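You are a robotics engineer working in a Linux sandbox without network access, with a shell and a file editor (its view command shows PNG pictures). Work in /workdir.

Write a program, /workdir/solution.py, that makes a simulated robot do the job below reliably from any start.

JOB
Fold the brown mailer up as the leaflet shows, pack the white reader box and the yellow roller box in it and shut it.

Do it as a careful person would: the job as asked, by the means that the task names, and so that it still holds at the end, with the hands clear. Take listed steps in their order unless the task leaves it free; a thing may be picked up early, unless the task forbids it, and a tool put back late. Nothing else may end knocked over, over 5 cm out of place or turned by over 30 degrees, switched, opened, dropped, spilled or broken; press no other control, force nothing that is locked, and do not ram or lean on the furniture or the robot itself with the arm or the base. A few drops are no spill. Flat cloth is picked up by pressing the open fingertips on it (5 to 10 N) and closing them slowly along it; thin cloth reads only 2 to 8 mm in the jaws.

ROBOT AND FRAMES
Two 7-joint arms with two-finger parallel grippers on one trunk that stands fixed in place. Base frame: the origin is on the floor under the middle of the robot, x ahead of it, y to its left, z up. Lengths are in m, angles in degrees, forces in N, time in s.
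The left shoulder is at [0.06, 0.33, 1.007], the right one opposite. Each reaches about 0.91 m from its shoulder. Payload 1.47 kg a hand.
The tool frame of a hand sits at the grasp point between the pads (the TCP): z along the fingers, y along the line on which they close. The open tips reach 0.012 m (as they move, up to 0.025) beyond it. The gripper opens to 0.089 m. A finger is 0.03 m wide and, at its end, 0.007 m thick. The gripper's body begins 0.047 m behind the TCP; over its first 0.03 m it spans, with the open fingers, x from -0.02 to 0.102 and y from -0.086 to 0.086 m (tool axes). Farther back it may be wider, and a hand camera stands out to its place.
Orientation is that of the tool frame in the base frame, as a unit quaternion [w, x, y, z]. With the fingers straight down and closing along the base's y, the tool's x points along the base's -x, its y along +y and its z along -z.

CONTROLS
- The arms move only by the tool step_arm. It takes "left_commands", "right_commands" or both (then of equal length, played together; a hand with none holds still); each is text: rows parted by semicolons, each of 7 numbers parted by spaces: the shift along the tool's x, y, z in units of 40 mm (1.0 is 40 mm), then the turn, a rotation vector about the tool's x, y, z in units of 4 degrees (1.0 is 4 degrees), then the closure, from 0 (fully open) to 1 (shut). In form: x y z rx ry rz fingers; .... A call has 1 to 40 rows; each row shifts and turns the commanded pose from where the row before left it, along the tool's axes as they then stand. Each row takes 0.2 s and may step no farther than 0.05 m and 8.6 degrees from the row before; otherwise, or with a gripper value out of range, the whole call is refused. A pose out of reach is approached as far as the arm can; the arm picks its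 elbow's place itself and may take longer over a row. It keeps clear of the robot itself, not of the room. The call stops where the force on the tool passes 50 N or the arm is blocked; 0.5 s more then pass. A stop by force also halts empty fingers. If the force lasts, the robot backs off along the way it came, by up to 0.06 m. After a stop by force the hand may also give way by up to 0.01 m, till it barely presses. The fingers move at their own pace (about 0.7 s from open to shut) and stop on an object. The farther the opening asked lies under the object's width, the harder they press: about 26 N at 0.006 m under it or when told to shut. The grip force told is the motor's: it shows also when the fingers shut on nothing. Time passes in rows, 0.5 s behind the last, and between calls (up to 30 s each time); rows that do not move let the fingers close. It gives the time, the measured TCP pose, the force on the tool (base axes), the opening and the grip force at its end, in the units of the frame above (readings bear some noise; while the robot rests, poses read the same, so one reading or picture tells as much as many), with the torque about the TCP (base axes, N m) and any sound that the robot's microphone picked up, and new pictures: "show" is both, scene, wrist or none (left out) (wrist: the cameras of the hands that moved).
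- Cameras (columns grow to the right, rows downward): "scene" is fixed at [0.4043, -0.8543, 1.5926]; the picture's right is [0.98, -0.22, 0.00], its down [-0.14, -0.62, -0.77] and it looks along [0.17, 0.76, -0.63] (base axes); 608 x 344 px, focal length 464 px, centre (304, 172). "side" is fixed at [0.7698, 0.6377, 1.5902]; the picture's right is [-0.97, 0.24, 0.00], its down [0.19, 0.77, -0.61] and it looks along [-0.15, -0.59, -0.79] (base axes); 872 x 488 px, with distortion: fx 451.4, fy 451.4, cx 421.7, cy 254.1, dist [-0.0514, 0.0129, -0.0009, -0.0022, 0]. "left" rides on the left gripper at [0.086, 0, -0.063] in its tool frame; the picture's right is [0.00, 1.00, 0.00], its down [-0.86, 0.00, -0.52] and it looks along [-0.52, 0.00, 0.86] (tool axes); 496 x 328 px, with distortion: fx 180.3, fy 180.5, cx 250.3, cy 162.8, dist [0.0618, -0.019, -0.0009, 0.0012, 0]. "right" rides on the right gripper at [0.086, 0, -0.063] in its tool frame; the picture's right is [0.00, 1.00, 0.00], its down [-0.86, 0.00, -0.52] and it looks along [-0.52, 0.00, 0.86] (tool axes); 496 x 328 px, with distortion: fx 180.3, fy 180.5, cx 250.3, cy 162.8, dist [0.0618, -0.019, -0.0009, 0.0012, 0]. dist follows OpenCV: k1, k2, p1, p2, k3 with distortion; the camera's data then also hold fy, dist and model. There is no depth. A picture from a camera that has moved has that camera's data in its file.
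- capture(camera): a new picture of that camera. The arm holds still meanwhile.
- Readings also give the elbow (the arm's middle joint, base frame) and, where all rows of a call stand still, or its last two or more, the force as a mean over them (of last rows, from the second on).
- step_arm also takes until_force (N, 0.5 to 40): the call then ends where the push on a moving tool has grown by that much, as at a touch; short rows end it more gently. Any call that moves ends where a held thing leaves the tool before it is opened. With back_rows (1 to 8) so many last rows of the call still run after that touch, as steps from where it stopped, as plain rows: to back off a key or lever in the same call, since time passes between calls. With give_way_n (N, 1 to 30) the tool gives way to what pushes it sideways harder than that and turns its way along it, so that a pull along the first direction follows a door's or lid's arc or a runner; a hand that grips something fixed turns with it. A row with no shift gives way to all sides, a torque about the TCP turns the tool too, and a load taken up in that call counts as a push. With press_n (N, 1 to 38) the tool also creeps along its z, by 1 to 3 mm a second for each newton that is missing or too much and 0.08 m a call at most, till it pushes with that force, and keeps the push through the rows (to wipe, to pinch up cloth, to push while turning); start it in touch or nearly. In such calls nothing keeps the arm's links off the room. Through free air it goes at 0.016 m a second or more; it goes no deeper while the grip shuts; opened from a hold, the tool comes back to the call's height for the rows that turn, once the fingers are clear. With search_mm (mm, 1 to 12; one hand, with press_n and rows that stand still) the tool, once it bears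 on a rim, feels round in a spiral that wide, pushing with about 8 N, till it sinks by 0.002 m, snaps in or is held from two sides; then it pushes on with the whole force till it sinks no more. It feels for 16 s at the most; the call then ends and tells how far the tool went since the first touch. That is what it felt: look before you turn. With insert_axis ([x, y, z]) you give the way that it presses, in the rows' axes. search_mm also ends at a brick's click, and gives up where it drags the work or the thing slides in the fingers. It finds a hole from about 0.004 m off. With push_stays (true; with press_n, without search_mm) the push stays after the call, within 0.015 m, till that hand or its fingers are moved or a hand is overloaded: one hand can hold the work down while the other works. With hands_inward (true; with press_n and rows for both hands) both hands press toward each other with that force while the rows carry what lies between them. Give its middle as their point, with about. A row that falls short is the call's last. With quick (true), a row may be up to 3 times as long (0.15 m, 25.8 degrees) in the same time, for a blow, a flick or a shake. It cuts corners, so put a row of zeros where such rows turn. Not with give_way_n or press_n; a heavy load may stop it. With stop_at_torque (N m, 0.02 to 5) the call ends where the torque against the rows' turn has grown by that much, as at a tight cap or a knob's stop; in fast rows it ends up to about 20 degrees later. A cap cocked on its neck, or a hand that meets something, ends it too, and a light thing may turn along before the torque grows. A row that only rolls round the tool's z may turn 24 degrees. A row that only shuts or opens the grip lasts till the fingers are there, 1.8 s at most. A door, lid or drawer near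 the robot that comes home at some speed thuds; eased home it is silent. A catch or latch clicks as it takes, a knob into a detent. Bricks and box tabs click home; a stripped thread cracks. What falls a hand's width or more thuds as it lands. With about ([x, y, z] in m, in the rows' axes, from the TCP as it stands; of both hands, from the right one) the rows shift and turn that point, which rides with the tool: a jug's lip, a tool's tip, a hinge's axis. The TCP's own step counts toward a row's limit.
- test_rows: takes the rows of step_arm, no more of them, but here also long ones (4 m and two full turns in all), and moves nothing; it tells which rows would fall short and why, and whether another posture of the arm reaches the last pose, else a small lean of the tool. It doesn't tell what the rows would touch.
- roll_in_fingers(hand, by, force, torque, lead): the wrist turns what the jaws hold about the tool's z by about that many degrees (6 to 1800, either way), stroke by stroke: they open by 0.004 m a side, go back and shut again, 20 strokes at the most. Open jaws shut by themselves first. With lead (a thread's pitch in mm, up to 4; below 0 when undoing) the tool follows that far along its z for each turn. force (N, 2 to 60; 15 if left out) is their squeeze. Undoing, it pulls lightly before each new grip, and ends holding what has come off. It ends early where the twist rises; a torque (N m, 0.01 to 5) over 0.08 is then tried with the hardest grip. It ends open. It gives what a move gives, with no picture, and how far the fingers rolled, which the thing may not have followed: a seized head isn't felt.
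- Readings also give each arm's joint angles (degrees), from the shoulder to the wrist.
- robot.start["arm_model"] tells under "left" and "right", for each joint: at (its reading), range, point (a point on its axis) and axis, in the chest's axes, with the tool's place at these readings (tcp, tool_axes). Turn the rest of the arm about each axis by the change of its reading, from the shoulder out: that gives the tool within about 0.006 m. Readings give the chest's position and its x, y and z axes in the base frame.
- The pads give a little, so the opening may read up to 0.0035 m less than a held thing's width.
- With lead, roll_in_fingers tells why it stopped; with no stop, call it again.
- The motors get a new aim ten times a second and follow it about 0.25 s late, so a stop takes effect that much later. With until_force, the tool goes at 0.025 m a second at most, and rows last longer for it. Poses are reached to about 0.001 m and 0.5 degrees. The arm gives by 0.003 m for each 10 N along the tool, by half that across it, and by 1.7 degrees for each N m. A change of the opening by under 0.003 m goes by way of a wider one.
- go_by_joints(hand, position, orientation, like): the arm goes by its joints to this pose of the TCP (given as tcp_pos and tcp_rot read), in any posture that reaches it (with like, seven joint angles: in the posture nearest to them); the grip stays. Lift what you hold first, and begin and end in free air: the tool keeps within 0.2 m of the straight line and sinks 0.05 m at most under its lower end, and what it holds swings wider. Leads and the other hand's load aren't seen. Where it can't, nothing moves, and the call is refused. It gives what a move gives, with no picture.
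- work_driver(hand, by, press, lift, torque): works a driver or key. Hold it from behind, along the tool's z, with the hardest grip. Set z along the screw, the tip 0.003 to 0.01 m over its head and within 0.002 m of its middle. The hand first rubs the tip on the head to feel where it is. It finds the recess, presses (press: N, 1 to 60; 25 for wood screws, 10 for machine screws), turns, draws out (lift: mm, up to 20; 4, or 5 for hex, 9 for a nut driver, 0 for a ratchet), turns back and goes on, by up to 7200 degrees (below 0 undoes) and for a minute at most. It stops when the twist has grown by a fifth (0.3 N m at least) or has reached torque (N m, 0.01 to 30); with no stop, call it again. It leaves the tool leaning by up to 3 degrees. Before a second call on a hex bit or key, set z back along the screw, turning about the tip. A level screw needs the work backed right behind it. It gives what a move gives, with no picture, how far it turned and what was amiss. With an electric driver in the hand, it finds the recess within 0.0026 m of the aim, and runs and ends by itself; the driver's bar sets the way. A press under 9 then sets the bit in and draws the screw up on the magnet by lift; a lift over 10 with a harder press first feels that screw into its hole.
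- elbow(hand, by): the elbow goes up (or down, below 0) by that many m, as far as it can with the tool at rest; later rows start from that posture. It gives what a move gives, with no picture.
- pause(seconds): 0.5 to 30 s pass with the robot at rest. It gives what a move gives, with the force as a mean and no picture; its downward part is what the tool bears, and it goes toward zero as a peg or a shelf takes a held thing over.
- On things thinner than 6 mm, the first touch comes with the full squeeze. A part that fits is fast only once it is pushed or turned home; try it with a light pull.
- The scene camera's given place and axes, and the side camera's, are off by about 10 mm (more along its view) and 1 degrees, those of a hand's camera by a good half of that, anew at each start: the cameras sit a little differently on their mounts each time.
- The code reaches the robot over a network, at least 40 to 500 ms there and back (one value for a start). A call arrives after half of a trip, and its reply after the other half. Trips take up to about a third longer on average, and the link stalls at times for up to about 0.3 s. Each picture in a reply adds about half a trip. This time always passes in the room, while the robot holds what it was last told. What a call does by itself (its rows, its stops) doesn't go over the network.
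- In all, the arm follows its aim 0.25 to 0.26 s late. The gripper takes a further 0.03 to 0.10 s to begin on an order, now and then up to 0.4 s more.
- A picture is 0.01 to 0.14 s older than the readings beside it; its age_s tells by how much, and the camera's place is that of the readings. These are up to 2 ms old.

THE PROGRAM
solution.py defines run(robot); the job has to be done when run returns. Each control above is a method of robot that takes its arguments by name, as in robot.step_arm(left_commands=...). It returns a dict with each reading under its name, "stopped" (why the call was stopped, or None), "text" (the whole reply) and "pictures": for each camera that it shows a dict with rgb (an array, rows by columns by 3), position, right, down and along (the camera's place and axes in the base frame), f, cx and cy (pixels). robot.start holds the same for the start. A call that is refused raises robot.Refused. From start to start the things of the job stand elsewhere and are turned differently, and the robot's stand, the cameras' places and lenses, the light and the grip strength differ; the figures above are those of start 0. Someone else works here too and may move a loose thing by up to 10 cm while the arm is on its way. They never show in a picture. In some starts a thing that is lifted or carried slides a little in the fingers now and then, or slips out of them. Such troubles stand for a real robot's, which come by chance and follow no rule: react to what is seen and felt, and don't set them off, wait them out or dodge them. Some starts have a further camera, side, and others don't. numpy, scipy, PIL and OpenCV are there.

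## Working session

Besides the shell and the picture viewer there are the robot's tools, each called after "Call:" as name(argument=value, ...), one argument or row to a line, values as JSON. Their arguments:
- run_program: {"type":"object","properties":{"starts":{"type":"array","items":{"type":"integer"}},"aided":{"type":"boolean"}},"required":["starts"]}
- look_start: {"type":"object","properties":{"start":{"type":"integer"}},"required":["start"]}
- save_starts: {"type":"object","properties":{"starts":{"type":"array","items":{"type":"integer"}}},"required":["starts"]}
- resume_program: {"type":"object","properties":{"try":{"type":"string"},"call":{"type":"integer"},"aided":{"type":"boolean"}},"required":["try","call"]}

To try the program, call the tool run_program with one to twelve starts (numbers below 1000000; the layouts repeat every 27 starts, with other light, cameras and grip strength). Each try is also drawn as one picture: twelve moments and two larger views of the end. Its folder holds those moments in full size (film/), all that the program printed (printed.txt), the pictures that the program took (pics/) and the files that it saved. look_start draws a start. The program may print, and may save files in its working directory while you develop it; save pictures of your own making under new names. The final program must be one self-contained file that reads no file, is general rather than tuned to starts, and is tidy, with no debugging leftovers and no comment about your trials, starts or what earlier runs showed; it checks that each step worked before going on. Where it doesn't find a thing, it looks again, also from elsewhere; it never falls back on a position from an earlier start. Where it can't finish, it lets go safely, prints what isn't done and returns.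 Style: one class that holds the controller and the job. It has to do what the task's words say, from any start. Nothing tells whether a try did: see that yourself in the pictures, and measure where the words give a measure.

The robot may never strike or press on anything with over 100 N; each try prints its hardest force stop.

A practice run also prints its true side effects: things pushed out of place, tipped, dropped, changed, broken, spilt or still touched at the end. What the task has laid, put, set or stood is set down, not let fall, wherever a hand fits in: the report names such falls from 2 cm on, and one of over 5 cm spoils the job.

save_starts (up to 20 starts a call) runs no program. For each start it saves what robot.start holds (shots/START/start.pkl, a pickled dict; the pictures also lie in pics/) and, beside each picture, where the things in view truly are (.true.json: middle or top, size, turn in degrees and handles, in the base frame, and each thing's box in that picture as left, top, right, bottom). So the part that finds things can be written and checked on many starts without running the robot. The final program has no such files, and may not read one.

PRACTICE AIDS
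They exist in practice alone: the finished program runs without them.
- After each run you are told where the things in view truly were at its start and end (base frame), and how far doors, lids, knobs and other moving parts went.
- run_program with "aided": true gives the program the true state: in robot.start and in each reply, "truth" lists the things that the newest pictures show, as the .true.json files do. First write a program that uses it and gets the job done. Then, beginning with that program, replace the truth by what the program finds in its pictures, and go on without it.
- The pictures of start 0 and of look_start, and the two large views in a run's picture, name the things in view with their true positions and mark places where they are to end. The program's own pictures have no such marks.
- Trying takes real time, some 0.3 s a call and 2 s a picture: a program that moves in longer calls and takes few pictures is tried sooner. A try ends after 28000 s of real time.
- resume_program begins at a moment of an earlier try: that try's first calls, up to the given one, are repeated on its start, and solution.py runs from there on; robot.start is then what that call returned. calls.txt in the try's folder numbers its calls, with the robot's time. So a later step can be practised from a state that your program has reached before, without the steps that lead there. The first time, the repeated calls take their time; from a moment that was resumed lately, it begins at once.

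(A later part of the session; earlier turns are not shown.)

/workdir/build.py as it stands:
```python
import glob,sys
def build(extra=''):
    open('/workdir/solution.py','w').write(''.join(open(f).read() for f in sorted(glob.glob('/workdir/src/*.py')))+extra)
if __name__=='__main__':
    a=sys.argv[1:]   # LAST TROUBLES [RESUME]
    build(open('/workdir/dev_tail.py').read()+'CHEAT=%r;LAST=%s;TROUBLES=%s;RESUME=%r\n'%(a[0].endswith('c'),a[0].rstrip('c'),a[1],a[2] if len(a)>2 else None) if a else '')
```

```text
truly, at the end (base frame, m): brown mailer middle [0.405, 0.015, 0.741], turned -95.0 degrees; brown mailer inside top [0.409, 0.014, 0.743], turned -95.0 degrees; yellow roller box middle [0.408, 0.047, 0.752], turned -5.0 degrees; brown mailer right wall top middle [0.396, -0.08, 0.803], turned to 83.0 degrees (shut 90.0, open 0.0); brown mailer left wall top middle [0.414, 0.11, 0.803], turned to 82.6 degrees (shut 90.0, open 0.0); brown mailer right outer wall middle [0.396, -0.083, 0.772], turned to 89.6 degrees (shut 90.0, open 0.0); brown mailer right lid wing middle [0.398, -0.072, 0.778], turned to 89.0 degrees (shut 90.0, open 0.0); brown mailer right inner wall middle [0.397, -0.076, 0.773], turned to 96.3 degrees (shut 90.0, open 0.0); brown mailer right front ear middle [0.365, -0.077, 0.771], turned to 89.5 degrees (shut 90.0, open 0.0); brown mailer right back ear middle [0.427, -0.083, 0.77], turned to 89.5 degrees (shut 90.0, open 0.0); brown mailer left front ear middle [0.382, 0.112, 0.771], turned to 89.5 degrees (shut 90.0, open 0.0); brown mailer left outer wall middle [0.415, 0.113, 0.772], turned to 89.6 degrees (shut 90.0, open 0.0); brown mailer left lid wing middle [0.414, 0.102, 0.778], turned to 89.0 degrees (shut 90.0, open 0.0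); brown mailer left inner wall middle [0.414, 0.106, 0.773], turned to 96.6 degrees (shut 90.0, open 0.0); brown mailer left back ear middle [0.445, 0.107, 0.77], turned to 89.5 degrees (shut 90.0, open 0.0); red keypad box middle [0.368, 0.325, 0.749], turned -112.0 degrees
truly, parts that move: brown mailer left back ear turns from 90 (shut) to 0 (open) degrees: 0 at the start, -4.7 to 147.7 on the way, 89.5 at the end; brown mailer left inner wall turns from 90 (shut) to 0 (open) degrees: 0 at the start, 0 to 109.2 on the way, 96.6 at the end; brown mailer left lid wing turns from 90 (shut) to 0 (open) degrees: 0 at the start, 0 to 151.3 on the way, 89 at the end; brown mailer left wall top turns from 90 (shut) to 0 (open) degrees: 0 at the start, -0.2 to 99.1 on the way, 82.6 at the end; brown mailer left outer wall turns from 90 (shut) to 0 (open) degrees: -0 at the start, -0 to 90.7 on the way, 89.6 at the end; brown mailer right inner wall turns from 90 (shut) to 0 (open) degrees: 0 at the start, 0 to 109.6 on the way, 96.3 at the end; brown mailer right wall top turns from 90 (shut) to 0 (open) degrees: 0 at the start, 0 to 99.1 on the way, 83 at the end; brown mailer right outer wall turns from 90 (shut) to 0 (open) degrees: -0 at the start, -0 to 91.3 on the way, 89.6 at the end
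The mailer is folded, packed and shut.

start 2049: the program ran to its end; ended at 674 s after 338 calls; force stops 0; side effects: none; picture: runs/078_start2049/film.png
truly, at the start (base frame, m): brown mailer middle [0.405, -0.097, 0.741], turned -71.0 degrees; white reader box middle [0.663, -0.306, 0.749], turned 5.0 degrees; brown mailer inside top [0.408, -0.096, 0.743], turned -71.0 degrees; yellow roller box middle [0.692, 0.213, 0.749], turned -141.0 degrees; cover sheet middle [0.51, 0.52, 0.776], turned 0.0 degrees; sheet rest middle [0.51, 0.52, 0.757], turned 0.0 degrees; short divider middle [0.41, 0.82, 0.756], turned -90.0 degrees; short divider middle [0.38, 0.82, 0.756], turned -90.0 degrees; divider rack middle [0.395, 0.82, 0.746], turned -90.0 degrees; short divider middle [0.35, 0.82, 0.756], turned -90.0 degrees; brown mailer right outer wall middle [0.446, -0.219, 0.741], turned to -0.0 degrees (shut 90.0, open 0.0); brown mailer right front ear middle [0.362, -0.238, 0.741], turned to -0.0 degrees (shut 90.0, open 0.0); brown mailer right wall top middle [0.457, -0.252, 0.741], turned to 0.0 degrees (shut 90.0, open 0.0); brown mailer right inner wall middle [0.467, -0.283, 0.741], turned to 0.0 degrees (shut 90.0, open 0.0); green display box middle [0.359, -0.342, 0.749], turned -68.0 degrees; brown mailer right back ear middle [0.524, -0.184, 0.741], turned to 0.0 degrees (shut 90.0, open 0.0)
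truly, at the end (base frame, m): brown mailer middle [0.426, -0.12, 0.741], turned -88.0 degrees; white reader box middle [0.43, -0.148, 0.752], turned -178.0 degrees; brown mailer right wall top middle [0.43, -0.215, 0.802], turned to 92.7 degrees (shut 90.0, open 0.0); brown mailer left wall top middle [0.423, -0.025, 0.802], turned to 92.3 degrees (shut 90.0, open 0.0); brown mailer right front ear middle [0.398, -0.216, 0.771], turned to 89.5 degrees (shut 90.0, open 0.0); brown mailer right outer wall middle [0.43, -0.218, 0.772], turned to 89.6 degrees (shut 90.0, open 0.0); brown mailer right lid wing middle [0.431, -0.207, 0.778], turned to 89.0 degrees (shut 90.0, open 0.0); green display box middle [0.359, -0.342, 0.749], turned -68.0 degrees; brown mailer left outer wall middle [0.422, -0.021, 0.772], turned to 89.6 degrees (shut 90.0, open 0.0); brown mailer right inner wall middle [0.43, -0.211, 0.772], turned to 86.6 degrees (shut 90.0, open 0.0); brown mailer left lid wing middle [0.423, -0.032, 0.778], turned to 89.0 degrees (shut 90.0, open 0.0); brown mailer left front ear middle [0.391, -0.026, 0.771], turned to 89.5 degrees (shut 90.0, open 0.0); brown mailer left inner wall middle [0.423, -0.029, 0.772], turned to 87.1 degrees (shut 90.0, open 0.0); brown mailer right back ear middle [0.461, -0.214, 0.77], turned to 89.5 degrees (shut 90.0, open 0.0); brown mailer left back ear middle [0.453, -0.024, 0.77], turned to 89.5 degrees (shut 90.0, open 0.0); red keypad box middle [0.415, 0.197, 0.749], turned -99.0 degrees
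truly, parts that move: brown mailer right outer wall turns from 90 (shut) to 0 (open) degrees: -0 at the start, -0 to 90.7 on the way, 89.6 at the end; brown mailer right front ear turns from 90 (shut) to 0 (open) degrees: -0 at the start, -16.3 to 146.7 on the way, 89.5 at the end; brown mailer right wall top turns from 90 (shut) to 0 (open) degrees: 0 at the start, 0 to 99.1 on the way, 92.7 at the end; brown mailer right inner wall turns from 90 (shut) to 0 (open) degrees: 0 at the start, 0 to 109.9 on the way, 86.6 at the end; brown mailer right back ear turns from 90 (shut) to 0 (open) degrees: 0 at the start, -5.5 to 147 on the way, 89.5 at the end; brown mailer back wall turns from 90 (shut) to 0 (open) degrees: -0 at the start, -0 to 140.1 on the way, 91.2 at the end; brown mailer left lid wing turns from 90 (shut) to 0 (open) degrees: 0 at the start, 0 to 157.3 on the way, 89 at the end; brown mailer left back ear turns from 90 (shut) to 0 (open) degrees: 0 at the start, -5.7 to 147.9 on the way, 89.5 at the end
The mailer is folded, packed and shut.

start 2050: the program ran to its end; ended at 722 s after 320 calls; force stops 0; side effects: none; picture: runs/078_start2050/film.png
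truly, at the start (base frame, m): brown mailer middle [0.459, 0.057, 0.741], turned -91.0 degrees; white reader box middle [0.629, -0.264, 0.749], turned 149.0 degrees; brown mailer inside top [0.463, 0.057, 0.743], turned -91.0 degrees; yellow roller box middle [0.692, 0.27, 0.749], turned 108.0 degrees; cover sheet middle [0.56, 0.62, 0.776], turned 0.0 degrees; brown mailer right inner wall middle [0.458, -0.139, 0.741], turned to 0.0 degrees (shut 90.0, open 0.0); brown mailer right wall top middle [0.458, -0.106, 0.741], turned to 0.0 degrees (shut 90.0, open 0.0); brown mailer right outer wall middle [0.458, -0.072, 0.741], turned to -0.0 degrees (shut 90.0, open 0.0); sheet rest middle [0.56, 0.62, 0.757], turned 0.0 degrees; brown mailer right front ear middle [0.373, -0.062, 0.741], turned to -0.0 degrees (shut 90.0, open 0.0); brown mailer right back ear middle [0.544, -0.064, 0.741], turned to 0.0 degrees (shut 90.0, open 0.0); green display box middle [0.508, -0.306, 0.749], turned -100.0 degrees; blue battery middle [0.618, -0.196, 0.749], turned -84.0 degrees; brown mailer right lid wing middle [0.631, -0.054, 0.741], turned to 0.0 degrees (shut 90.0, open 0.0); short divider middle [0.4, 0.92, 0.756], turned -90.0 degrees; brown mailer front wall middle [0.373, 0.058, 0.741], turned to 0.0 degrees (shut 90.0, open 0.0)
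truly, at the end (base frame, m): brown mailer middle [0.459, 0.051, 0.741], turned -95.0 degrees; white reader box middle [0.461, 0.024, 0.752], turned 174.0 degrees; brown mailer inside top [0.463, 0.05, 0.743], turned -95.0 degrees; yellow roller box middle [0.462, 0.072, 0.752], turned 175.0 degrees; brown mailer right wall top middle [0.451, -0.044, 0.803], turned to 85.7 degrees (shut 90.0, open 0.0); brown mailer left wall top middle [0.468, 0.146, 0.803], turned to 81.8 degrees (shut 90.0, open 0.0); brown mailer right outer wall middle [0.45, -0.047, 0.772], turned to 89.6 degrees (shut 90.0, open 0.0); brown mailer right lid wing middle [0.452, -0.036, 0.778], turned to 89.0 degrees (shut 90.0, open 0.0); brown mailer right inner wall middle [0.451, -0.04, 0.773], turned to 93.6 degrees (shut 90.0, open 0.0); brown mailer right front ear middle [0.418, -0.041, 0.772], turned to 89.5 degrees (shut 90.0, open 0.0); brown mailer left front ear middle [0.436, 0.148, 0.772], turned to 89.5 degrees (shut 90.0, open 0.0); brown mailer left outer wall middle [0.469, 0.149, 0.772], turned to 89.6 degrees (shut 90.0, open 0.0); brown mailer left lid wing middle [0.468, 0.138, 0.778], turned to 89.0 degrees (shut 90.0, open 0.0); brown mailer right back ear middle [0.481, -0.047, 0.77], turned to 89.5 degrees (shut 90.0, open 0.0); brown mailer left inner wall middle [0.468, 0.142, 0.773], turned to 97.5 degrees (shut 90.0, open 0.0); brown mailer left back ear middle [0.499, 0.143, 0.77], turned to 89.5 degrees (shut 90.0, open 0.0)
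truly, parts that move: brown mailer right inner wall turns from 90 (shut) to 0 (open) degrees: 0 at the start, 0 to 109.6 on the way, 93.6 at the end; brown mailer right wall top turns from 90 (shut) to 0 (open) degrees: 0 at the start, 0 to 99.2 on the way, 85.7 at the end; brown mailer right outer wall turns from 90 (shut) to 0 (open) degrees: -0 at the start, -0 to 91.3 on the way, 89.6 at the end; brown mailer right front ear turns from 90 (shut) to 0 (open) degrees: -0 at the start, -14.1 to 148 on the way, 89.5 at the end; brown mailer right back ear turns from 90 (shut) to 0 (open) degrees: 0 at the start, -4.8 to 148.1 on the way, 89.5 at the end; brown mailer right lid wing turns from 90 (shut) to 0 (open) degrees: 0 at the start, -14.4 to 155.5 on the way, 89 at the end; brown mailer front wall turns from 90 (shut) to 0 (open) degrees: 0 at the start, 0 to 142.5 on the way, 87.9 at the end; brown mailer left outer wall turns from 90 (shut) to 0 (open) degrees: -0 at the start, -0 to 90.4 on the way, 89.6 at the end
The mailer is folded, packed and shut.

start 2051: the program ran to its end; ended at 596 s after 331 calls; force stops 0; side effects: none; picture: runs/078_start2051/film.png
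truly, at the start (base frame, m): brown mailer middle [0.578, 0.095, 0.741], turned -93.0 degrees; white reader box middle [0.742, -0.184, 0.749], turned 39.0 degrees; brown mailer inside top [0.582, 0.095, 0.743], turned -93.0 degrees; yellow roller box middle [0.778, 0.443, 0.749], turned 89.0 degrees
truly, at the end (base frame, m): brown mailer middle [0.51, 0.093, 0.741], turned -94.0 degrees; white reader box middle [0.51, 0.067, 0.752], turned -5.0 degrees; brown mailer inside top [0.514, 0.092, 0.743], turned -94.0 degrees; yellow roller box middle [0.517, 0.118, 0.752], turned -3.0 degrees; brown mailer right wall top middle [0.502, -0.002, 0.803], turned to 82.6 degrees (shut 90.0, open 0.0); brown mailer left wall top middle [0.517, 0.188, 0.803], turned to 82.8 degrees (shut 90.0, open 0.0); brown mailer right outer wall middle [0.502, -0.005, 0.772], turned to 89.6 degrees (shut 90.0, open 0.0); brown mailer left front ear middle [0.485, 0.19, 0.771], turned to 89.5 degrees (shut 90.0, open 0.0); brown mailer right lid wing middle [0.503, 0.006, 0.778], turned to 89.0 degrees (shut 90.0, open 0.0); brown mailer left outer wall middle [0.517, 0.191, 0.772], turned to 89.6 degrees (shut 90.0, open 0.0); brown mailer left lid wing middle [0.517, 0.18, 0.778], turned to 89.0 degrees (shut 90.0, open 0.0); brown mailer right inner wall middle [0.503, 0.002, 0.773], turned to 96.7 degrees (shut 90.0, open 0.0); brown mailer right front ear middle [0.47, 0.0, 0.771], turned to 89.5 degrees (shut 90.0, open 0.0); brown mailer left inner wall middle [0.516, 0.184, 0.773], turned to 96.5 degrees (shut 90.0, open 0.0); brown mailer right back ear middle [0.533, -0.004, 0.77], turned to 89.5 degrees (shut 90.0, open 0.0); brown mailer left back ear middle [0.548, 0.185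, 0.77], turned to 89.5 degrees (shut 90.0, open 0.0)
truly, parts that move: brown mailer right inner wall turns from 90 (shut) to 0 (open) degrees: 0 at the start, 0 to 109.6 on the way, 96.7 at the end; brown mailer right wall top turns from 90 (shut) to 0 (open) degrees: 0 at the start, 0 to 98.9 on the way, 82.6 at the end; brown mailer right front ear turns from 90 (shut) to 0 (open) degrees: -0 at the start, -13 to 145.7 on the way, 89.5 at the end; brown mailer right outer wall turns from 90 (shut) to 0 (open) degrees: -0 at the start, -0 to 90.7 on the way, 89.6 at the end; brown mailer right back ear turns from 90 (shut) to 0 (open) degrees: 0 at the start, -4.1 to 147.3 on the way, 89.5 at the end; brown mailer front wall turns from 90 (shut) to 0 (open) degrees: 0 at the start, -2.2 to 142.1 on the way, 88.6 at the end; brown mailer right lid wing turns from 90 (shut) to 0 (open) degrees: 0 at the start, -15.9 to 153.2 on the way, 89 at the end; brown mailer left front ear turns from 90 (shut) to 0 (open) degrees: -0 at the start, -13 to 147.2 on the way, 89.5 at the end
The mailer is folded, packed and shut.

start 2069: the program ran to its end; ended at 663 s after 332 calls; force stops 0; side effects: none; picture: runs/078_start2069/film.png
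truly, at the start (base frame, m): brown mailer middle [0.538, 0.066, 0.741], turned -116.0 degrees; white reader box middle [0.76, -0.212, 0.749], turned 151.0 degrees; brown mailer inside top [0.541, 0.064, 0.743], turned -116.0 degrees; yellow roller box middle [0.84, 0.272, 0.749], turned -24.0 degrees; green display box middle [0.51, -0.227, 0.749], turned -97.0 degrees; brown mailer right back ear middle [0.563, -0.079, 0.741], turned to 0.0 degrees (shut 90.0, open 0.0); brown mailer right lid wing middle [0.646, -0.108, 0.741], turned to 0.0 degrees (shut 90.0, open 0.0); blue battery middle [0.61, -0.286, 0.749], turned -93.0 degrees; brown mailer right inner wall middle [0.453, -0.111, 0.741], turned to 0.0 degrees (shut 90.0, open 0.0); brown mailer right wall top middle [0.467, -0.081, 0.741], turned to 0.0 degrees (shut 90.0, open 0.0); brown mailer right outer wall middle [0.482, -0.051, 0.741], turned to -0.0 degrees (shut 90.0, open 0.0); brown mailer back wall middle [0.616, 0.028, 0.741], turned to -0.0 degrees (shut 90.0, open 0.0); brown mailer lid middle [0.693, -0.009, 0.741], turned to -0.0 degrees (shut 90.0, open 0.0); brown mailer right front ear middle [0.409, -0.005, 0.741], turned to -0.0 degrees (shut 90.0, open 0.0); brown mailer tuck flap middle [0.767, -0.044, 0.741], turned to -0.0 degrees (shut 90.0, open 0.0); brown mailer front wall middle [0.459, 0.103, 0.741], turned to 0.0 degrees (shut 90.0, open 0.0)
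truly, at the end (base frame, m): brown mailer middle [0.498, 0.067, 0.741], turned -102.0 degrees; white reader box middle [0.495, 0.038, 0.752], turned 167.0 degrees; brown mailer inside top [0.502, 0.066, 0.743], turned -102.0 degrees; yellow roller box middle [0.505, 0.091, 0.752], turned -12.0 degrees; brown mailer right wall top middle [0.478, -0.027, 0.803], turned to 82.6 degrees (shut 90.0, open 0.0); brown mailer left wall top middle [0.519, 0.16, 0.803], turned to 83.2 degrees (shut 90.0, open 0.0); brown mailer right outer wall middle [0.478, -0.03, 0.772], turned to 89.6 degrees (shut 90.0, open 0.0); brown mailer right lid wing middle [0.481, -0.019, 0.778], turned to 89.0 degrees (shut 90.0, open 0.0); brown mailer right inner wall middle [0.479, -0.023, 0.773], turned to 96.7 degrees (shut 90.0, open 0.0); brown mailer left front ear middle [0.487, 0.166, 0.771], turned to 89.5 degrees (shut 90.0, open 0.0); brown mailer right back ear middle [0.509, -0.033, 0.77], turned to 89.5 degrees (shut 90.0, open 0.0); brown mailer right front ear middle [0.447, -0.02, 0.771], turned to 89.5 degrees (shut 90.0, open 0.0); brown mailer left outer wall middle [0.519, 0.163, 0.772], turned to 89.6 degrees (shut 90.0, open 0.0); brown mailer left lid wing middle [0.517, 0.152, 0.778], turned to 89.0 degrees (shut 90.0, open 0.0); brown mailer left inner wall middle [0.518, 0.156, 0.773], turned to 96.1 degrees (shut 90.0, open 0.0); red keypad box middle [0.472, 0.351, 0.749], turned -114.0 degrees
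truly, parts that move: brown mailer right back ear turns from 90 (shut) to 0 (open) degrees: 0 at the start, -3.9 to 148 on the way, 89.5 at the end; brown mailer right lid wing turns from 90 (shut) to 0 (open) degrees: 0 at the start, -17 to 155.6 on the way, 89 at the end; brown mailer right inner wall turns from 90 (shut) to 0 (open) degrees: 0 at the start, 0 to 110.2 on the way, 96.7 at the end; brown mailer right wall top turns from 90 (shut) to 0 (open) degrees: 0 at the start, 0 to 99.1 on the way, 82.6 at the end; brown mailer right outer wall turns from 90 (shut) to 0 (open) degrees: -0 at the start, -0 to 91.2 on the way, 89.6 at the end; brown mailer back wall turns from 90 (shut) to 0 (open) degrees: -0 at the start, -0.1 to 138.8 on the way, 91.2 at the end; brown mailer lid turns from 90 (shut) to 0 (open) degrees: -0 at the start, -4.7 to 91.2 on the way, 91.1 at the end; brown mailer right front ear turns from 90 (shut) to 0 (open) degrees: -0 at the start, -16.4 to 148.5 on the way, 89.5 at the end
The mailer is folded, packed and shut.
```

```bash
cd /workdir && diff -r src /tmp/src_078 && echo same; python build.py && python -c "import solution; print('ok')" && wc -l solution.py && grep -n -i -E "truth|pickle|open\(|debug|log\.txt|imwrite|start0|trial" solution.py; grep BOX runs/078_start2048/log.txt | tail -3; grep BOX runs/078_start2049/log.txt | tail -3
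```

```text
same
ok
1675 solution.py
623:                trials = pose + step * np.vstack([np.eye(3), -np.eye(3)]) * (1, 1, turning)
624:                merits = [merit(trial) for trial in trials]
627:                best, pose = max(merits), trials[int(np.argmax(merits))]
644:                            key=lambda trial: self.overlap(views, trial) - 4 * abs(trial[name] - expected[name]))
1382:        trials = ((position + share * inward, axes, closure) for share in (0, 0.02, 0.04, 0.07))
1383:        return next((trial for trial in trials if self.within_reach(side, trial)), waypoint)
  BOX white reader box {'middle': array([416., -10., 749.]), 'yaw': np.float64(177.0), 'size': (56, 40, 18)} [0.412, -0.011, 0.752] -3.0
  BOX yellow roller box {'middle': array([521., 252., 749.]), 'yaw': np.float64(3.0), 'size': (78, 30, 18)} [0.522, 0.253, 0.749] -177.0
  BOX yellow roller box {'middle': array([414.,  50., 749.]), 'yaw': np.float64(177.0), 'size': (78, 30, 18)} [0.411, 0.049, 0.752] -3.0
  BOX white reader box {'middle': array([ 438., -144.,  749.]), 'yaw': np.float64(3.0), 'size': (56, 40, 18)} [0.434, -0.145, 0.752] -178.0
  BOX yellow roller box {'middle': array([693., 214., 749.]), 'yaw': np.float64(38.0), 'size': (78, 30, 18)} [0.692, 0.213, 0.749] -141.0
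  BOX yellow roller box {'middle': array([433., -95., 749.]), 'yaw': np.float64(3.0), 'size': (78, 30, 18)} [0.43, -0.094, 0.752] -177.0
```

Call:
run_program(
  starts=[2997,2998,2999,3000,3001,3002,3003,3004,3005,3006],
  aided=false,
)

```text
start 2997: the program ran to its end; ended at 578 s after 292 calls; force stops 0; side effects: none; picture: runs/079_start2997/film.png
truly, at the start (base frame, m): brown mailer middle [0.553, 0.097, 0.742], turned -75.0 degrees; white reader box middle [0.653, -0.307, 0.749], turned 39.0 degrees; brown mailer inside top [0.557, 0.098, 0.743], turned -75.0 degrees; yellow roller box middle [0.806, 0.377, 0.749], turned -85.0 degrees; cover sheet middle [0.61, 0.67, 0.776], turned 0.0 degrees; sheet rest middle [0.61, 0.67, 0.757], turned 0.0 degrees
truly, at the end (base frame, m): brown mailer middle [0.472, 0.089, 0.741], turned -92.0 degrees; white reader box middle [0.474, 0.066, 0.752], turned -4.0 degrees; brown mailer inside top [0.476, 0.089, 0.743], turned -92.0 degrees; yellow roller box middle [0.806, 0.377, 0.749], turned -85.0 degrees; brown mailer right lid wing middle [0.532, -0.022, 0.858], turned to 0.3 degrees (shut 90.0, open 0.0); brown mailer left lid wing middle [0.54, 0.196, 0.858], turned to 0.7 degrees (shut 90.0, open 0.0); brown mailer left wall top middle [0.476, 0.185, 0.803], turned to 80.1 degrees (shut 90.0, open 0.0); brown mailer right wall top middle [0.468, -0.006, 0.803], turned to 81.4 degrees (shut 90.0, open 0.0); brown mailer tuck flap middle [0.542, 0.087, 0.939], turned to 0.0 degrees (shut 90.0, open 0.0); brown mailer left front ear middle [0.444, 0.186, 0.771], turned to 89.5 degrees (shut 90.0, open 0.0); brown mailer left outer wall middle [0.476, 0.188, 0.772],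 turned to 89.6 degrees (shut 90.0, open 0.0); brown mailer right outer wall middle [0.468, -0.009, 0.772], turned to 89.6 degrees (shut 90.0, open 0.0); brown mailer left inner wall middle [0.475, 0.181, 0.774], turned to 99.1 degrees (shut 90.0, open 0.0); brown mailer right front ear middle [0.437, -0.004, 0.771], turned to 89.5 degrees (shut 90.0, open 0.0); brown mailer right inner wall middle [0.468, -0.002, 0.774], turned to 97.9 degrees (shut 90.0, open 0.0); brown mailer right back ear middle [0.502, -0.007, 0.772], turned to 89.5 degrees (shut 90.0, open 0.0)
truly, parts that move: brown mailer right front ear turns from 90 (shut) to 0 (open) degrees: -0 at the start, -14.4 to 148.5 on the way, 89.5 at the end; brown mailer right inner wall turns from 90 (shut) to 0 (open) degrees: -0 at the start, -0 to 110.2 on the way, 97.9 at the end; brown mailer right wall top turns from 90 (shut) to 0 (open) degrees: -0 at the start, -0 to 99.3 on the way, 81.4 at the end; brown mailer right outer wall turns from 90 (shut) to 0 (open) degrees: 0 at the start, 0 to 90.8 on the way, 89.6 at the end; brown mailer front wall turns from 90 (shut) to 0 (open) degrees: -0 at the start, -1.1 to 142.7 on the way, 89.6 at the end; brown mailer right back ear turns from 90 (shut) to 0 (open) degrees: -0 at the start, -5.1 to 148.5 on the way, 89.5 at the end; brown mailer left front ear turns from 90 (shut) to 0 (open) degrees: -0 at the start, -14.4 to 146.2 on the way, 89.5 at the end; brown mailer left outer wall turns from 90 (shut) to 0 (open) degrees: 0 at the start, -0.2 to 90.4 on the way, 89.6 at the end
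Trying to pack the white reader box: the white reader box has slipped from the fingers
Trying to pack the white reader box: the white reader box is not in sight
Trying to pack the white reader box: the white reader box is not in sight
Not done: pack the white reader box, pack the yellow roller box, fold the tuck flap, fold the right wing, fold the left wing, shut the lid

start 2998: the program ran to its end; ended at 696 s after 357 calls; force stops 0; side effects: none; picture: runs/079_start2998/film.png
truly, at the start (base frame, m): brown mailer middle [0.382, -0.059, 0.741], turned -111.0 degrees; white reader box middle [0.61, -0.215, 0.752], turned 88.0 degrees; brown mailer inside top [0.385, -0.061, 0.743], turned -111.0 degrees; yellow roller box middle [0.493, 0.211, 0.749], turned 64.0 degrees; brown mailer right back ear middle [0.418, -0.202, 0.741], turned to 0.0 degrees (shut 90.0, open 0.0); spare printer module middle [0.341, 0.176, 0.756], turned -90.0 degrees; brown mailer right lid wing middle [0.503, -0.224, 0.741], turned to 0.0 degrees (shut 90.0, open 0.0); brown mailer right outer wall middle [0.335, -0.179, 0.741], turned to 0.0 degrees (shut 90.0, open 0.0); brown mailer back wall middle [0.463, -0.091, 0.741], turned to -0.0 degrees (shut 90.0, open 0.0); brown mailer right wall top middle [0.322, -0.211, 0.741], turned to -0.0 degrees (shut 90.0, open 0.0); brown mailer left inner wall middle [0.453, 0.123, 0.741], turned to -0.0 degrees (shut 90.0, open 0.0); brown mailer left wall top middle [0.441, 0.092, 0.741], turned to -0.0 degrees (shut 90.0, open 0.0); brown mailer right inner wall middle [0.31, -0.242, 0.741], turned to -0.0 degrees (shut 90.0, open 0.0); brown mailer lid middle [0.542, -0.122, 0.741], turned to -0.0 degrees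 (shut 90.0, open 0.0); brown mailer left outer wall middle [0.429, 0.061, 0.741], turned to -0.0 degrees (shut 90.0, open 0.0); brown mailer left front ear middle [0.346, 0.084, 0.741], turned to -0.0 degrees (shut 90.0, open 0.0)
truly, at the end (base frame, m): brown mailer middle [0.416, -0.046, 0.741], turned -93.0 degrees; white reader box middle [0.418, -0.075, 0.752], turned -2.0 degrees; brown mailer inside top [0.42, -0.047, 0.743], turned -93.0 degrees; brown mailer right wall top middle [0.411, -0.142, 0.803], turned to 82.2 degrees (shut 90.0, open 0.0); brown mailer left wall top middle [0.42, 0.049, 0.803], turned to 81.7 degrees (shut 90.0, open 0.0); brown mailer right outer wall middle [0.411, -0.145, 0.772], turned to 89.6 degrees (shut 90.0, open 0.0); brown mailer right lid wing middle [0.412, -0.134, 0.778], turned to 89.0 degrees (shut 90.0, open 0.0); spare printer module middle [0.33, 0.177, 0.756], turned -91.0 degrees; brown mailer right front ear middle [0.379, -0.14, 0.771], turned to 89.5 degrees (shut 90.0, open 0.0); brown mailer right inner wall middle [0.411, -0.138, 0.773], turned to 97.1 degrees (shut 90.0, open 0.0); brown mailer left front ear middle [0.388, 0.05, 0.771], turned to 89.5 degrees (shut 90.0, open 0.0); brown mailer left outer wall middle [0.42, 0.052, 0.772], turned to 89.6 degrees (shut 90.0, open 0.0); brown mailer left lid wing middle [0.42, 0.041, 0.778], turned to 89.0 degrees (shut 90.0, open 0.0); brown mailer left inner wall middle [0.42, 0.045, 0.773], turned to 97.5 degrees (shut 90.0, open 0.0); brown mailer right back ear middle [0.442, -0.143, 0.77], turned to 89.5 degrees (shut 90.0, open 0.0); brown mailer left back ear middle [0.451, 0.047, 0.77], turned to 89.5 degrees (shut 90.0, open 0.0)
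truly, parts that move: brown mailer right back ear turns from 90 (shut) to 0 (open) degrees: 0 at the start, -5 to 146.5 on the way, 89.5 at the end; brown mailer right lid wing turns from 90 (shut) to 0 (open) degrees: 0 at the start, -15.9 to 159.8 on the way, 89 at the end; brown mailer right outer wall turns from 90 (shut) to 0 (open) degrees: 0 at the start, 0 to 90.7 on the way, 89.6 at the end; brown mailer back wall turns from 90 (shut) to 0 (open) degrees: -0 at the start, -0 to 139.7 on the way, 91.2 at the end; brown mailer right wall top turns from 90 (shut) to 0 (open) degrees: -0 at the start, -0 to 98.9 on the way, 82.2 at the end; brown mailer left inner wall turns from 90 (shut) to 0 (open) degrees: -0 at the start, -0 to 110.2 on the way, 97.5 at the end; brown mailer left wall top turns from 90 (shut) to 0 (open) degrees: -0 at the start, -0.2 to 99.1 on the way, 81.7 at the end; brown mailer right inner wall turns from 90 (shut) to 0 (open) degrees: -0 at the start, -0 to 110.1 on the way, 97.1 at the end
The mailer is folded, packed and shut.

start 2999: the program ran to its end; ended at 689 s after 331 calls; force stops 0; side effects: none; picture: runs/079_start2999/film.png
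truly, at the start (base frame, m): brown mailer middle [0.509, -0.014, 0.741], turned -93.0 degrees; white reader box middle [0.779, -0.224, 0.749], turned 12.0 degrees; brown mailer inside top [0.513, -0.014, 0.743], turned -93.0 degrees; yellow roller box middle [0.747, 0.332, 0.749], turned -137.0 degrees; red keypad box middle [0.47, 0.306, 0.749], turned -119.0 degrees; brown mailer left inner wall middle [0.519, 0.182, 0.741], turned to 0.0 degrees (shut 90.0, open 0.0); brown mailer left wall top middle [0.517, 0.149, 0.741], turned to 0.0 degrees (shut 90.0, open 0.0); spare printer module middle [0.598, 0.311, 0.756], turned -65.0 degrees; brown mailer left outer wall middle [0.515, 0.115, 0.741], turned to -0.0 degrees (shut 90.0, open 0.0); brown mailer left front ear middle [0.429, 0.11, 0.741], turned to -0.0 degrees (shut 90.0, open 0.0); brown mailer left back ear middle [0.601, 0.102, 0.741], turned to 0.0 degrees (shut 90.0, open 0.0); brown mailer front wall middle [0.423, -0.009, 0.741], turned to 0.0 degrees (shut 90.0, open 0.0); brown mailer left lid wing middle [0.687, 0.087, 0.741], turned to 0.0 degrees (shut 90.0, open 0.0); brown mailer back wall middle [0.596, -0.018, 0.741], turned to -0.0 degrees (shut 90.0, open 0.0); green display box middle [0.485, -0.333, 0.749], turned -99.0 degrees
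truly, at the end (base frame, m): brown mailer middle [0.48, -0.011, 0.741], turned -93.0 degrees; white reader box middle [0.482, -0.04, 0.752], turned -3.0 degrees; brown mailer inside top [0.484, -0.011, 0.743], turned -93.0 degrees; yellow roller box middle [0.483, 0.013, 0.752], turned 176.0 degrees; brown mailer right wall top middle [0.474, -0.106, 0.803], turned to 83.0 degrees (shut 90.0, open 0.0); brown mailer left wall top middle [0.485, 0.084, 0.803], turned to 81.6 degrees (shut 90.0, open 0.0); brown mailer right outer wall middle [0.474, -0.109, 0.772], turned to 89.6 degrees (shut 90.0, open 0.0); brown mailer right lid wing middle [0.475, -0.098, 0.778], turned to 89.0 degrees (shut 90.0, open 0.0); brown mailer right inner wall middle [0.474, -0.102, 0.773], turned to 96.2 degrees (shut 90.0, open 0.0); brown mailer left front ear middle [0.454, 0.086, 0.771], turned to 89.5 degrees (shut 90.0, open 0.0); brown mailer left outer wall middle [0.486, 0.087, 0.772], turned to 89.6 degrees (shut 90.0, open 0.0); brown mailer left lid wing middle [0.486, 0.076, 0.778], turned to 89.0 degrees (shut 90.0, open 0.0); brown mailer left inner wall middle [0.485, 0.08, 0.774], turned to 97.6 degrees (shut 90.0, open 0.0); brown mailer right back ear middle [0.505, -0.108, 0.77], turned to 89.5 degrees (shut 90.0, open 0.0); brown mailer left back ear middle [0.516, 0.082, 0.77], turned to 89.5 degrees (shut 90.0, open 0.0); red keypad box middle [0.47, 0.306, 0.749], turned -119.0 degrees
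truly, parts that move: brown mailer left inner wall turns from 90 (shut) to 0 (open) degrees: 0 at the start, 0 to 109.7 on the way, 97.6 at the end; brown mailer left wall top turns from 90 (shut) to 0 (open) degrees: 0 at the start, -0.2 to 99 on the way, 81.6 at the end; brown mailer left outer wall turns from 90 (shut) to 0 (open) degrees: -0 at the start, -0.1 to 90.7 on the way, 89.6 at the end; brown mailer left front ear turns from 90 (shut) to 0 (open) degrees: -0 at the start, -13 to 146.9 on the way, 89.5 at the end; brown mailer left back ear turns from 90 (shut) to 0 (open) degrees: 0 at the start, -4.9 to 147.2 on the way, 89.5 at the end; brown mailer front wall turns from 90 (shut) to 0 (open) degrees: 0 at the start, -0.1 to 142 on the way, 89.1 at the end; brown mailer left lid wing turns from 90 (shut) to 0 (open) degrees: 0 at the start, 0 to 157.1 on the way, 89 at the end; brown mailer back wall turns from 90 (shut) to 0 (open) degrees: -0 at the start, -0 to 139.6 on the way, 91.2 at the end
The mailer is folded, packed and shut.

start 3000: the program ran to its end; ended at 635 s after 334 calls; force stops 0; side effects: none; picture: runs/079_start3000/film.png
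truly, at the start (base frame, m): brown mailer middle [0.461, -0.008, 0.741], turned -109.0 degrees; white reader box middle [0.656, -0.273, 0.749], turned 163.0 degrees; brown mailer inside top [0.465, -0.009, 0.743], turned -109.0 degrees; yellow roller box middle [0.631, 0.191, 0.749], turned 133.0 degrees; cover sheet middle [0.56, 0.62, 0.776], turned 0.0 degrees; sheet rest middle [0.56, 0.62, 0.757], turned 0.0 degrees; brown mailer right inner wall middle [0.396, -0.193, 0.741], turned to 0.0 degrees (shut 90.0, open 0.0); brown mailer right wall top middle [0.407, -0.162, 0.741], turned to 0.0 degrees (shut 90.0, open 0.0); brown mailer right outer wall middle [0.418, -0.13, 0.741], turned to -0.0 degrees (shut 90.0, open 0.0); blue battery middle [0.527, -0.248, 0.749], turned -92.0 degrees; brown mailer right back ear middle [0.502, -0.149, 0.741], turned to 0.0 degrees (shut 90.0, open 0.0); brown mailer right front ear middle [0.34, -0.093, 0.741], turned to -0.0 degrees (shut 90.0, open 0.0); short divider middle [0.46, 0.92, 0.756], turned -90.0 degrees; short divider middle [0.43, 0.92, 0.756], turned -90.0 degrees; short divider middle [0.4, 0.92, 0.756], turned -90.0 degrees; divider rack middle [0.445, 0.92, 0.746], turned -90.0 degrees
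truly, at the end (base frame, m): brown mailer middle [0.44, -0.005, 0.741], turned -91.0 degrees; white reader box middle [0.44, -0.037, 0.752], turned 179.0 degrees; brown mailer inside top [0.444, -0.005, 0.743], turned -91.0 degrees; yellow roller box middle [0.44, 0.016, 0.752], turned 179.0 degrees; brown mailer right wall top middle [0.438, -0.101, 0.803], turned to 82.0 degrees (shut 90.0, open 0.0); brown mailer left wall top middle [0.441, 0.09, 0.803], turned to 83.6 degrees (shut 90.0, open 0.0); brown mailer right outer wall middle [0.438, -0.104, 0.772], turned to 89.6 degrees (shut 90.0, open 0.0); brown mailer right front ear middle [0.405, -0.1, 0.772], turned to 89.5 degrees (shut 90.0, open 0.0); brown mailer right lid wing middle [0.439, -0.093, 0.778], turned to 89.0 degrees (shut 90.0, open 0.0); brown mailer right inner wall middle [0.438, -0.097, 0.773], turned to 97.3 degrees (shut 90.0, open 0.0); brown mailer left outer wall middle [0.441, 0.093, 0.772], turned to 89.6 degrees (shut 90.0, open 0.0); brown mailer left lid wing middle [0.442, 0.082, 0.778], turned to 89.0 degrees (shut 90.0, open 0.0); brown mailer left inner wall middle [0.441, 0.086, 0.773], turned to 95.7 degrees (shut 90.0, open 0.0); brown mailer right back ear middle [0.469, -0.101, 0.77], turned to 89.5 degrees (shut 90.0, open 0.0); brown mailer left back ear middle [0.472, 0.089, 0.77], turned to 89.5 degrees (shut 90.0, open 0.0); blue battery middle [0.527, -0.248, 0.749], turned -92.0 degrees
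truly, parts that move: brown mailer right inner wall turns from 90 (shut) to 0 (open) degrees: 0 at the start, 0 to 109.4 on the way, 97.3 at the end; brown mailer right wall top turns from 90 (shut) to 0 (open) degrees: 0 at the start, 0 to 98.8 on the way, 82 at the end; brown mailer right outer wall turns from 90 (shut) to 0 (open) degrees: -0 at the start, -0 to 90.6 on the way, 89.6 at the end; brown mailer right back ear turns from 90 (shut) to 0 (open) degrees: 0 at the start, -4.9 to 147.4 on the way, 89.5 at the end; brown mailer right front ear turns from 90 (shut) to 0 (open) degrees: -0 at the start, -15.5 to 147.3 on the way, 89.5 at the end; brown mailer right lid wing turns from 90 (shut) to 0 (open) degrees: 0 at the start, -15.3 to 157.9 on the way, 89 at the end; brown mailer back wall turns from 90 (shut) to 0 (open) degrees: -0 at the start, -0.1 to 139.7 on the way, 91.2 at the end; brown mailer left wall top turns from 90 (shut) to 0 (open) degrees: 0 at the start, -0.1 to 99 on the way, 83.6 at the end
The mailer is folded, packed and shut.

start 3001: the program ran to its end; ended at 676 s after 342 calls; force stops 0; side effects: none; picture: runs/079_start3001/film.png
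truly, at the start (base frame, m): brown mailer middle [0.514, 0.111, 0.741], turned -93.0 degrees; white reader box middle [0.703, -0.194, 0.749], turned 62.0 degrees; brown mailer inside top [0.518, 0.11, 0.743], turned -93.0 degrees; yellow roller box middle [0.736, 0.317, 0.749], turned 137.0 degrees; brown mailer left inner wall middle [0.524, 0.307, 0.741], turned to 0.0 degrees (shut 90.0, open 0.0); red keypad box middle [0.503, 0.412, 0.749], turned -91.0 degrees; brown mailer left wall top middle [0.522, 0.273, 0.741], turned to 0.0 degrees (shut 90.0, open 0.0); spare printer module middle [0.597, 0.385, 0.756], turned -112.0 degrees; brown mailer left outer wall middle [0.521, 0.24, 0.741], turned to -0.0 degrees (shut 90.0, open 0.0); brown mailer left front ear middle [0.435, 0.235, 0.741], turned to -0.0 degrees (shut 90.0, open 0.0); brown mailer left back ear middle [0.606, 0.226, 0.741], turned to 0.0 degrees (shut 90.0, open 0.0); brown mailer front wall middle [0.427, 0.115, 0.741], turned to 0.0 degrees (shut 90.0, open 0.0); brown mailer left lid wing middle [0.692, 0.211, 0.741], turned to 0.0 degrees (shut 90.0, open 0.0); brown mailer back wall middle [0.601, 0.106, 0.741], turned to -0.0 degrees (shut 90.0, open 0.0); brown mailer lid middle [0.686, 0.102, 0.741], turned to -0.0 degrees (shut 90.0, open 0.0); cover sheet middle [0.56, 0.67, 0.776], turned 0.0 degrees
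truly, at the end (base frame, m): brown mailer middle [0.487, 0.07, 0.741], turned -92.0 degrees; white reader box middle [0.488, 0.042, 0.752], turned -1.0 degrees; brown mailer inside top [0.491, 0.07, 0.743], turned -92.0 degrees; yellow roller box middle [0.491, 0.095, 0.752], turned 179.0 degrees; brown mailer right wall top middle [0.484, -0.025, 0.803], turned to 89.2 degrees (shut 90.0, open 0.0); brown mailer left wall top middle [0.49, 0.165, 0.802], turned to 91.2 degrees (shut 90.0, open 0.0); brown mailer right outer wall middle [0.484, -0.028, 0.772], turned to 89.5 degrees (shut 90.0, open 0.0); brown mailer right lid wing middle [0.485, -0.017, 0.778], turned to 89.0 degrees (shut 90.0, open 0.0); brown mailer right front ear middle [0.452, -0.024, 0.771], turned to 89.5 degrees (shut 90.0, open 0.0); brown mailer right inner wall middle [0.484, -0.021, 0.773], turned to 90.1 degrees (shut 90.0, open 0.0); brown mailer left front ear middle [0.458, 0.166, 0.771], turned to 89.5 degrees (shut 90.0, open 0.0); brown mailer left outer wall middle [0.49, 0.169, 0.772], turned to 89.5 degrees (shut 90.0, open 0.0); brown mailer left lid wing middle [0.49, 0.158, 0.778], turned to 89.0 degrees (shut 90.0, open 0.0); brown mailer left inner wall middle [0.49, 0.162, 0.772], turned to 88.1 degrees (shut 90.0, open 0.0); brown mailer right back ear middle [0.515, -0.026, 0.77], turned to 89.5 degrees (shut 90.0, open 0.0); brown mailer left back ear middle [0.521, 0.164, 0.77], turned to 89.5 degrees (shut 90.0, open 0.0)
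truly, parts that move: brown mailer left inner wall turns from 90 (shut) to 0 (open) degrees: 0 at the start, 0 to 109.1 on the way, 88.1 at the end; brown mailer left wall top turns from 90 (shut) to 0 (open) degrees: 0 at the start, -0.1 to 99.1 on the way, 91.2 at the end; brown mailer left outer wall turns from 90 (shut) to 0 (open) degrees: -0 at the start, -0.5 to 90.5 on the way, 89.5 at the end; brown mailer left front ear turns from 90 (shut) to 0 (open) degrees: -0 at the start, -16 to 146.5 on the way, 89.5 at the end; brown mailer left back ear turns from 90 (shut) to 0 (open) degrees: 0 at the start, -4.9 to 149.4 on the way, 89.5 at the end; brown mailer front wall turns from 90 (shut) to 0 (open) degrees: 0 at the start, 0 to 142.8 on the way, 88.6 at the end; brown mailer left lid wing turns from 90 (shut) to 0 (open) degrees: 0 at the start, 0 to 157.5 on the way, 89 at the end; brown mailer back wall turns from 90 (shut) to 0 (open) degrees: -0 at the start, -0 to 139.6 on the way, 91.2 at the end
The mailer is folded, packed and shut.

start 3002: the program ran to its end; ended at 686 s after 313 calls; force stops 0; side effects: none; picture: runs/079_start3002/film.png
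truly, at the start (base frame, m): brown mailer middle [0.505, 0.07, 0.742], turned 132.0 degrees; white reader box middle [0.675, -0.211, 0.749], turned -83.0 degrees; brown mailer inside top [0.502, 0.068, 0.743], turned 132.0 degrees; yellow roller box middle [0.659, 0.252, 0.749], turned 127.0 degrees; cover sheet middle [0.51, 0.62, 0.776], turned 0.0 degrees; sheet rest middle [0.51, 0.62, 0.757], turned 0.0 degrees; short divider middle [0.35, 0.92, 0.756], turned -90.0 degrees; short divider middle [0.38, 0.92, 0.756], turned -90.0 degrees; short divider middle [0.41, 0.92, 0.756], turned -90.0 degrees; divider rack middle [0.395, 0.92, 0.746], turned -90.0 degrees; red keypad box middle [0.399, 0.324, 0.749], turned -106.0 degrees; spare printer module middle [0.552, 0.366, 0.756], turned -102.0 degrees; blue battery middle [0.485, -0.307, 0.749], turned -76.0 degrees
truly, at the end (base frame, m): brown mailer middle [0.456, 0.074, 0.741], turned -101.0 degrees; white reader box middle [0.453, 0.046, 0.752], turned -11.0 degrees; brown mailer inside top [0.46, 0.073, 0.743], turned -101.0 degrees; yellow roller box middle [0.455, 0.104, 0.752], turned 169.0 degrees; brown mailer right lid wing middle [0.495, -0.046, 0.858], turned to 0.2 degrees (shut 90.0, open 0.0); brown mailer left lid wing middle [0.538, 0.169, 0.858], turned to 0.5 degrees (shut 90.0, open 0.0); brown mailer right wall top middle [0.437, -0.02, 0.803], turned to 81.2 degrees (shut 90.0, open 0.0); brown mailer left wall top middle [0.475, 0.167, 0.803], turned to 81.0 degrees (shut 90.0, open 0.0); brown mailer tuck flap middle [0.521, 0.061, 0.939], turned to -0.0 degrees (shut 90.0, open 0.0); brown mailer left front ear middle [0.444, 0.173, 0.771], turned to 89.5 degrees (shut 90.0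, open 0.0); brown mailer right outer wall middle [0.437, -0.023, 0.772], turned to 89.6 degrees (shut 90.0, open 0.0); brown mailer right inner wall middle [0.438, -0.016, 0.774], turned to 98.0 degrees (shut 90.0, open 0.0); brown mailer right back ear middle [0.47, -0.026, 0.772], turned to 89.5 degrees (shut 90.0, open 0.0); red keypad box middle [0.398, 0.325, 0.749], turned -107.0 degrees; brown mailer left outer wall middle [0.475, 0.17, 0.772], turned to 89.6 degrees (shut 90.0, open 0.0); brown mailer left inner wall middle [0.474, 0.163, 0.774], turned to 98.3 degrees (shut 90.0, open 0.0)
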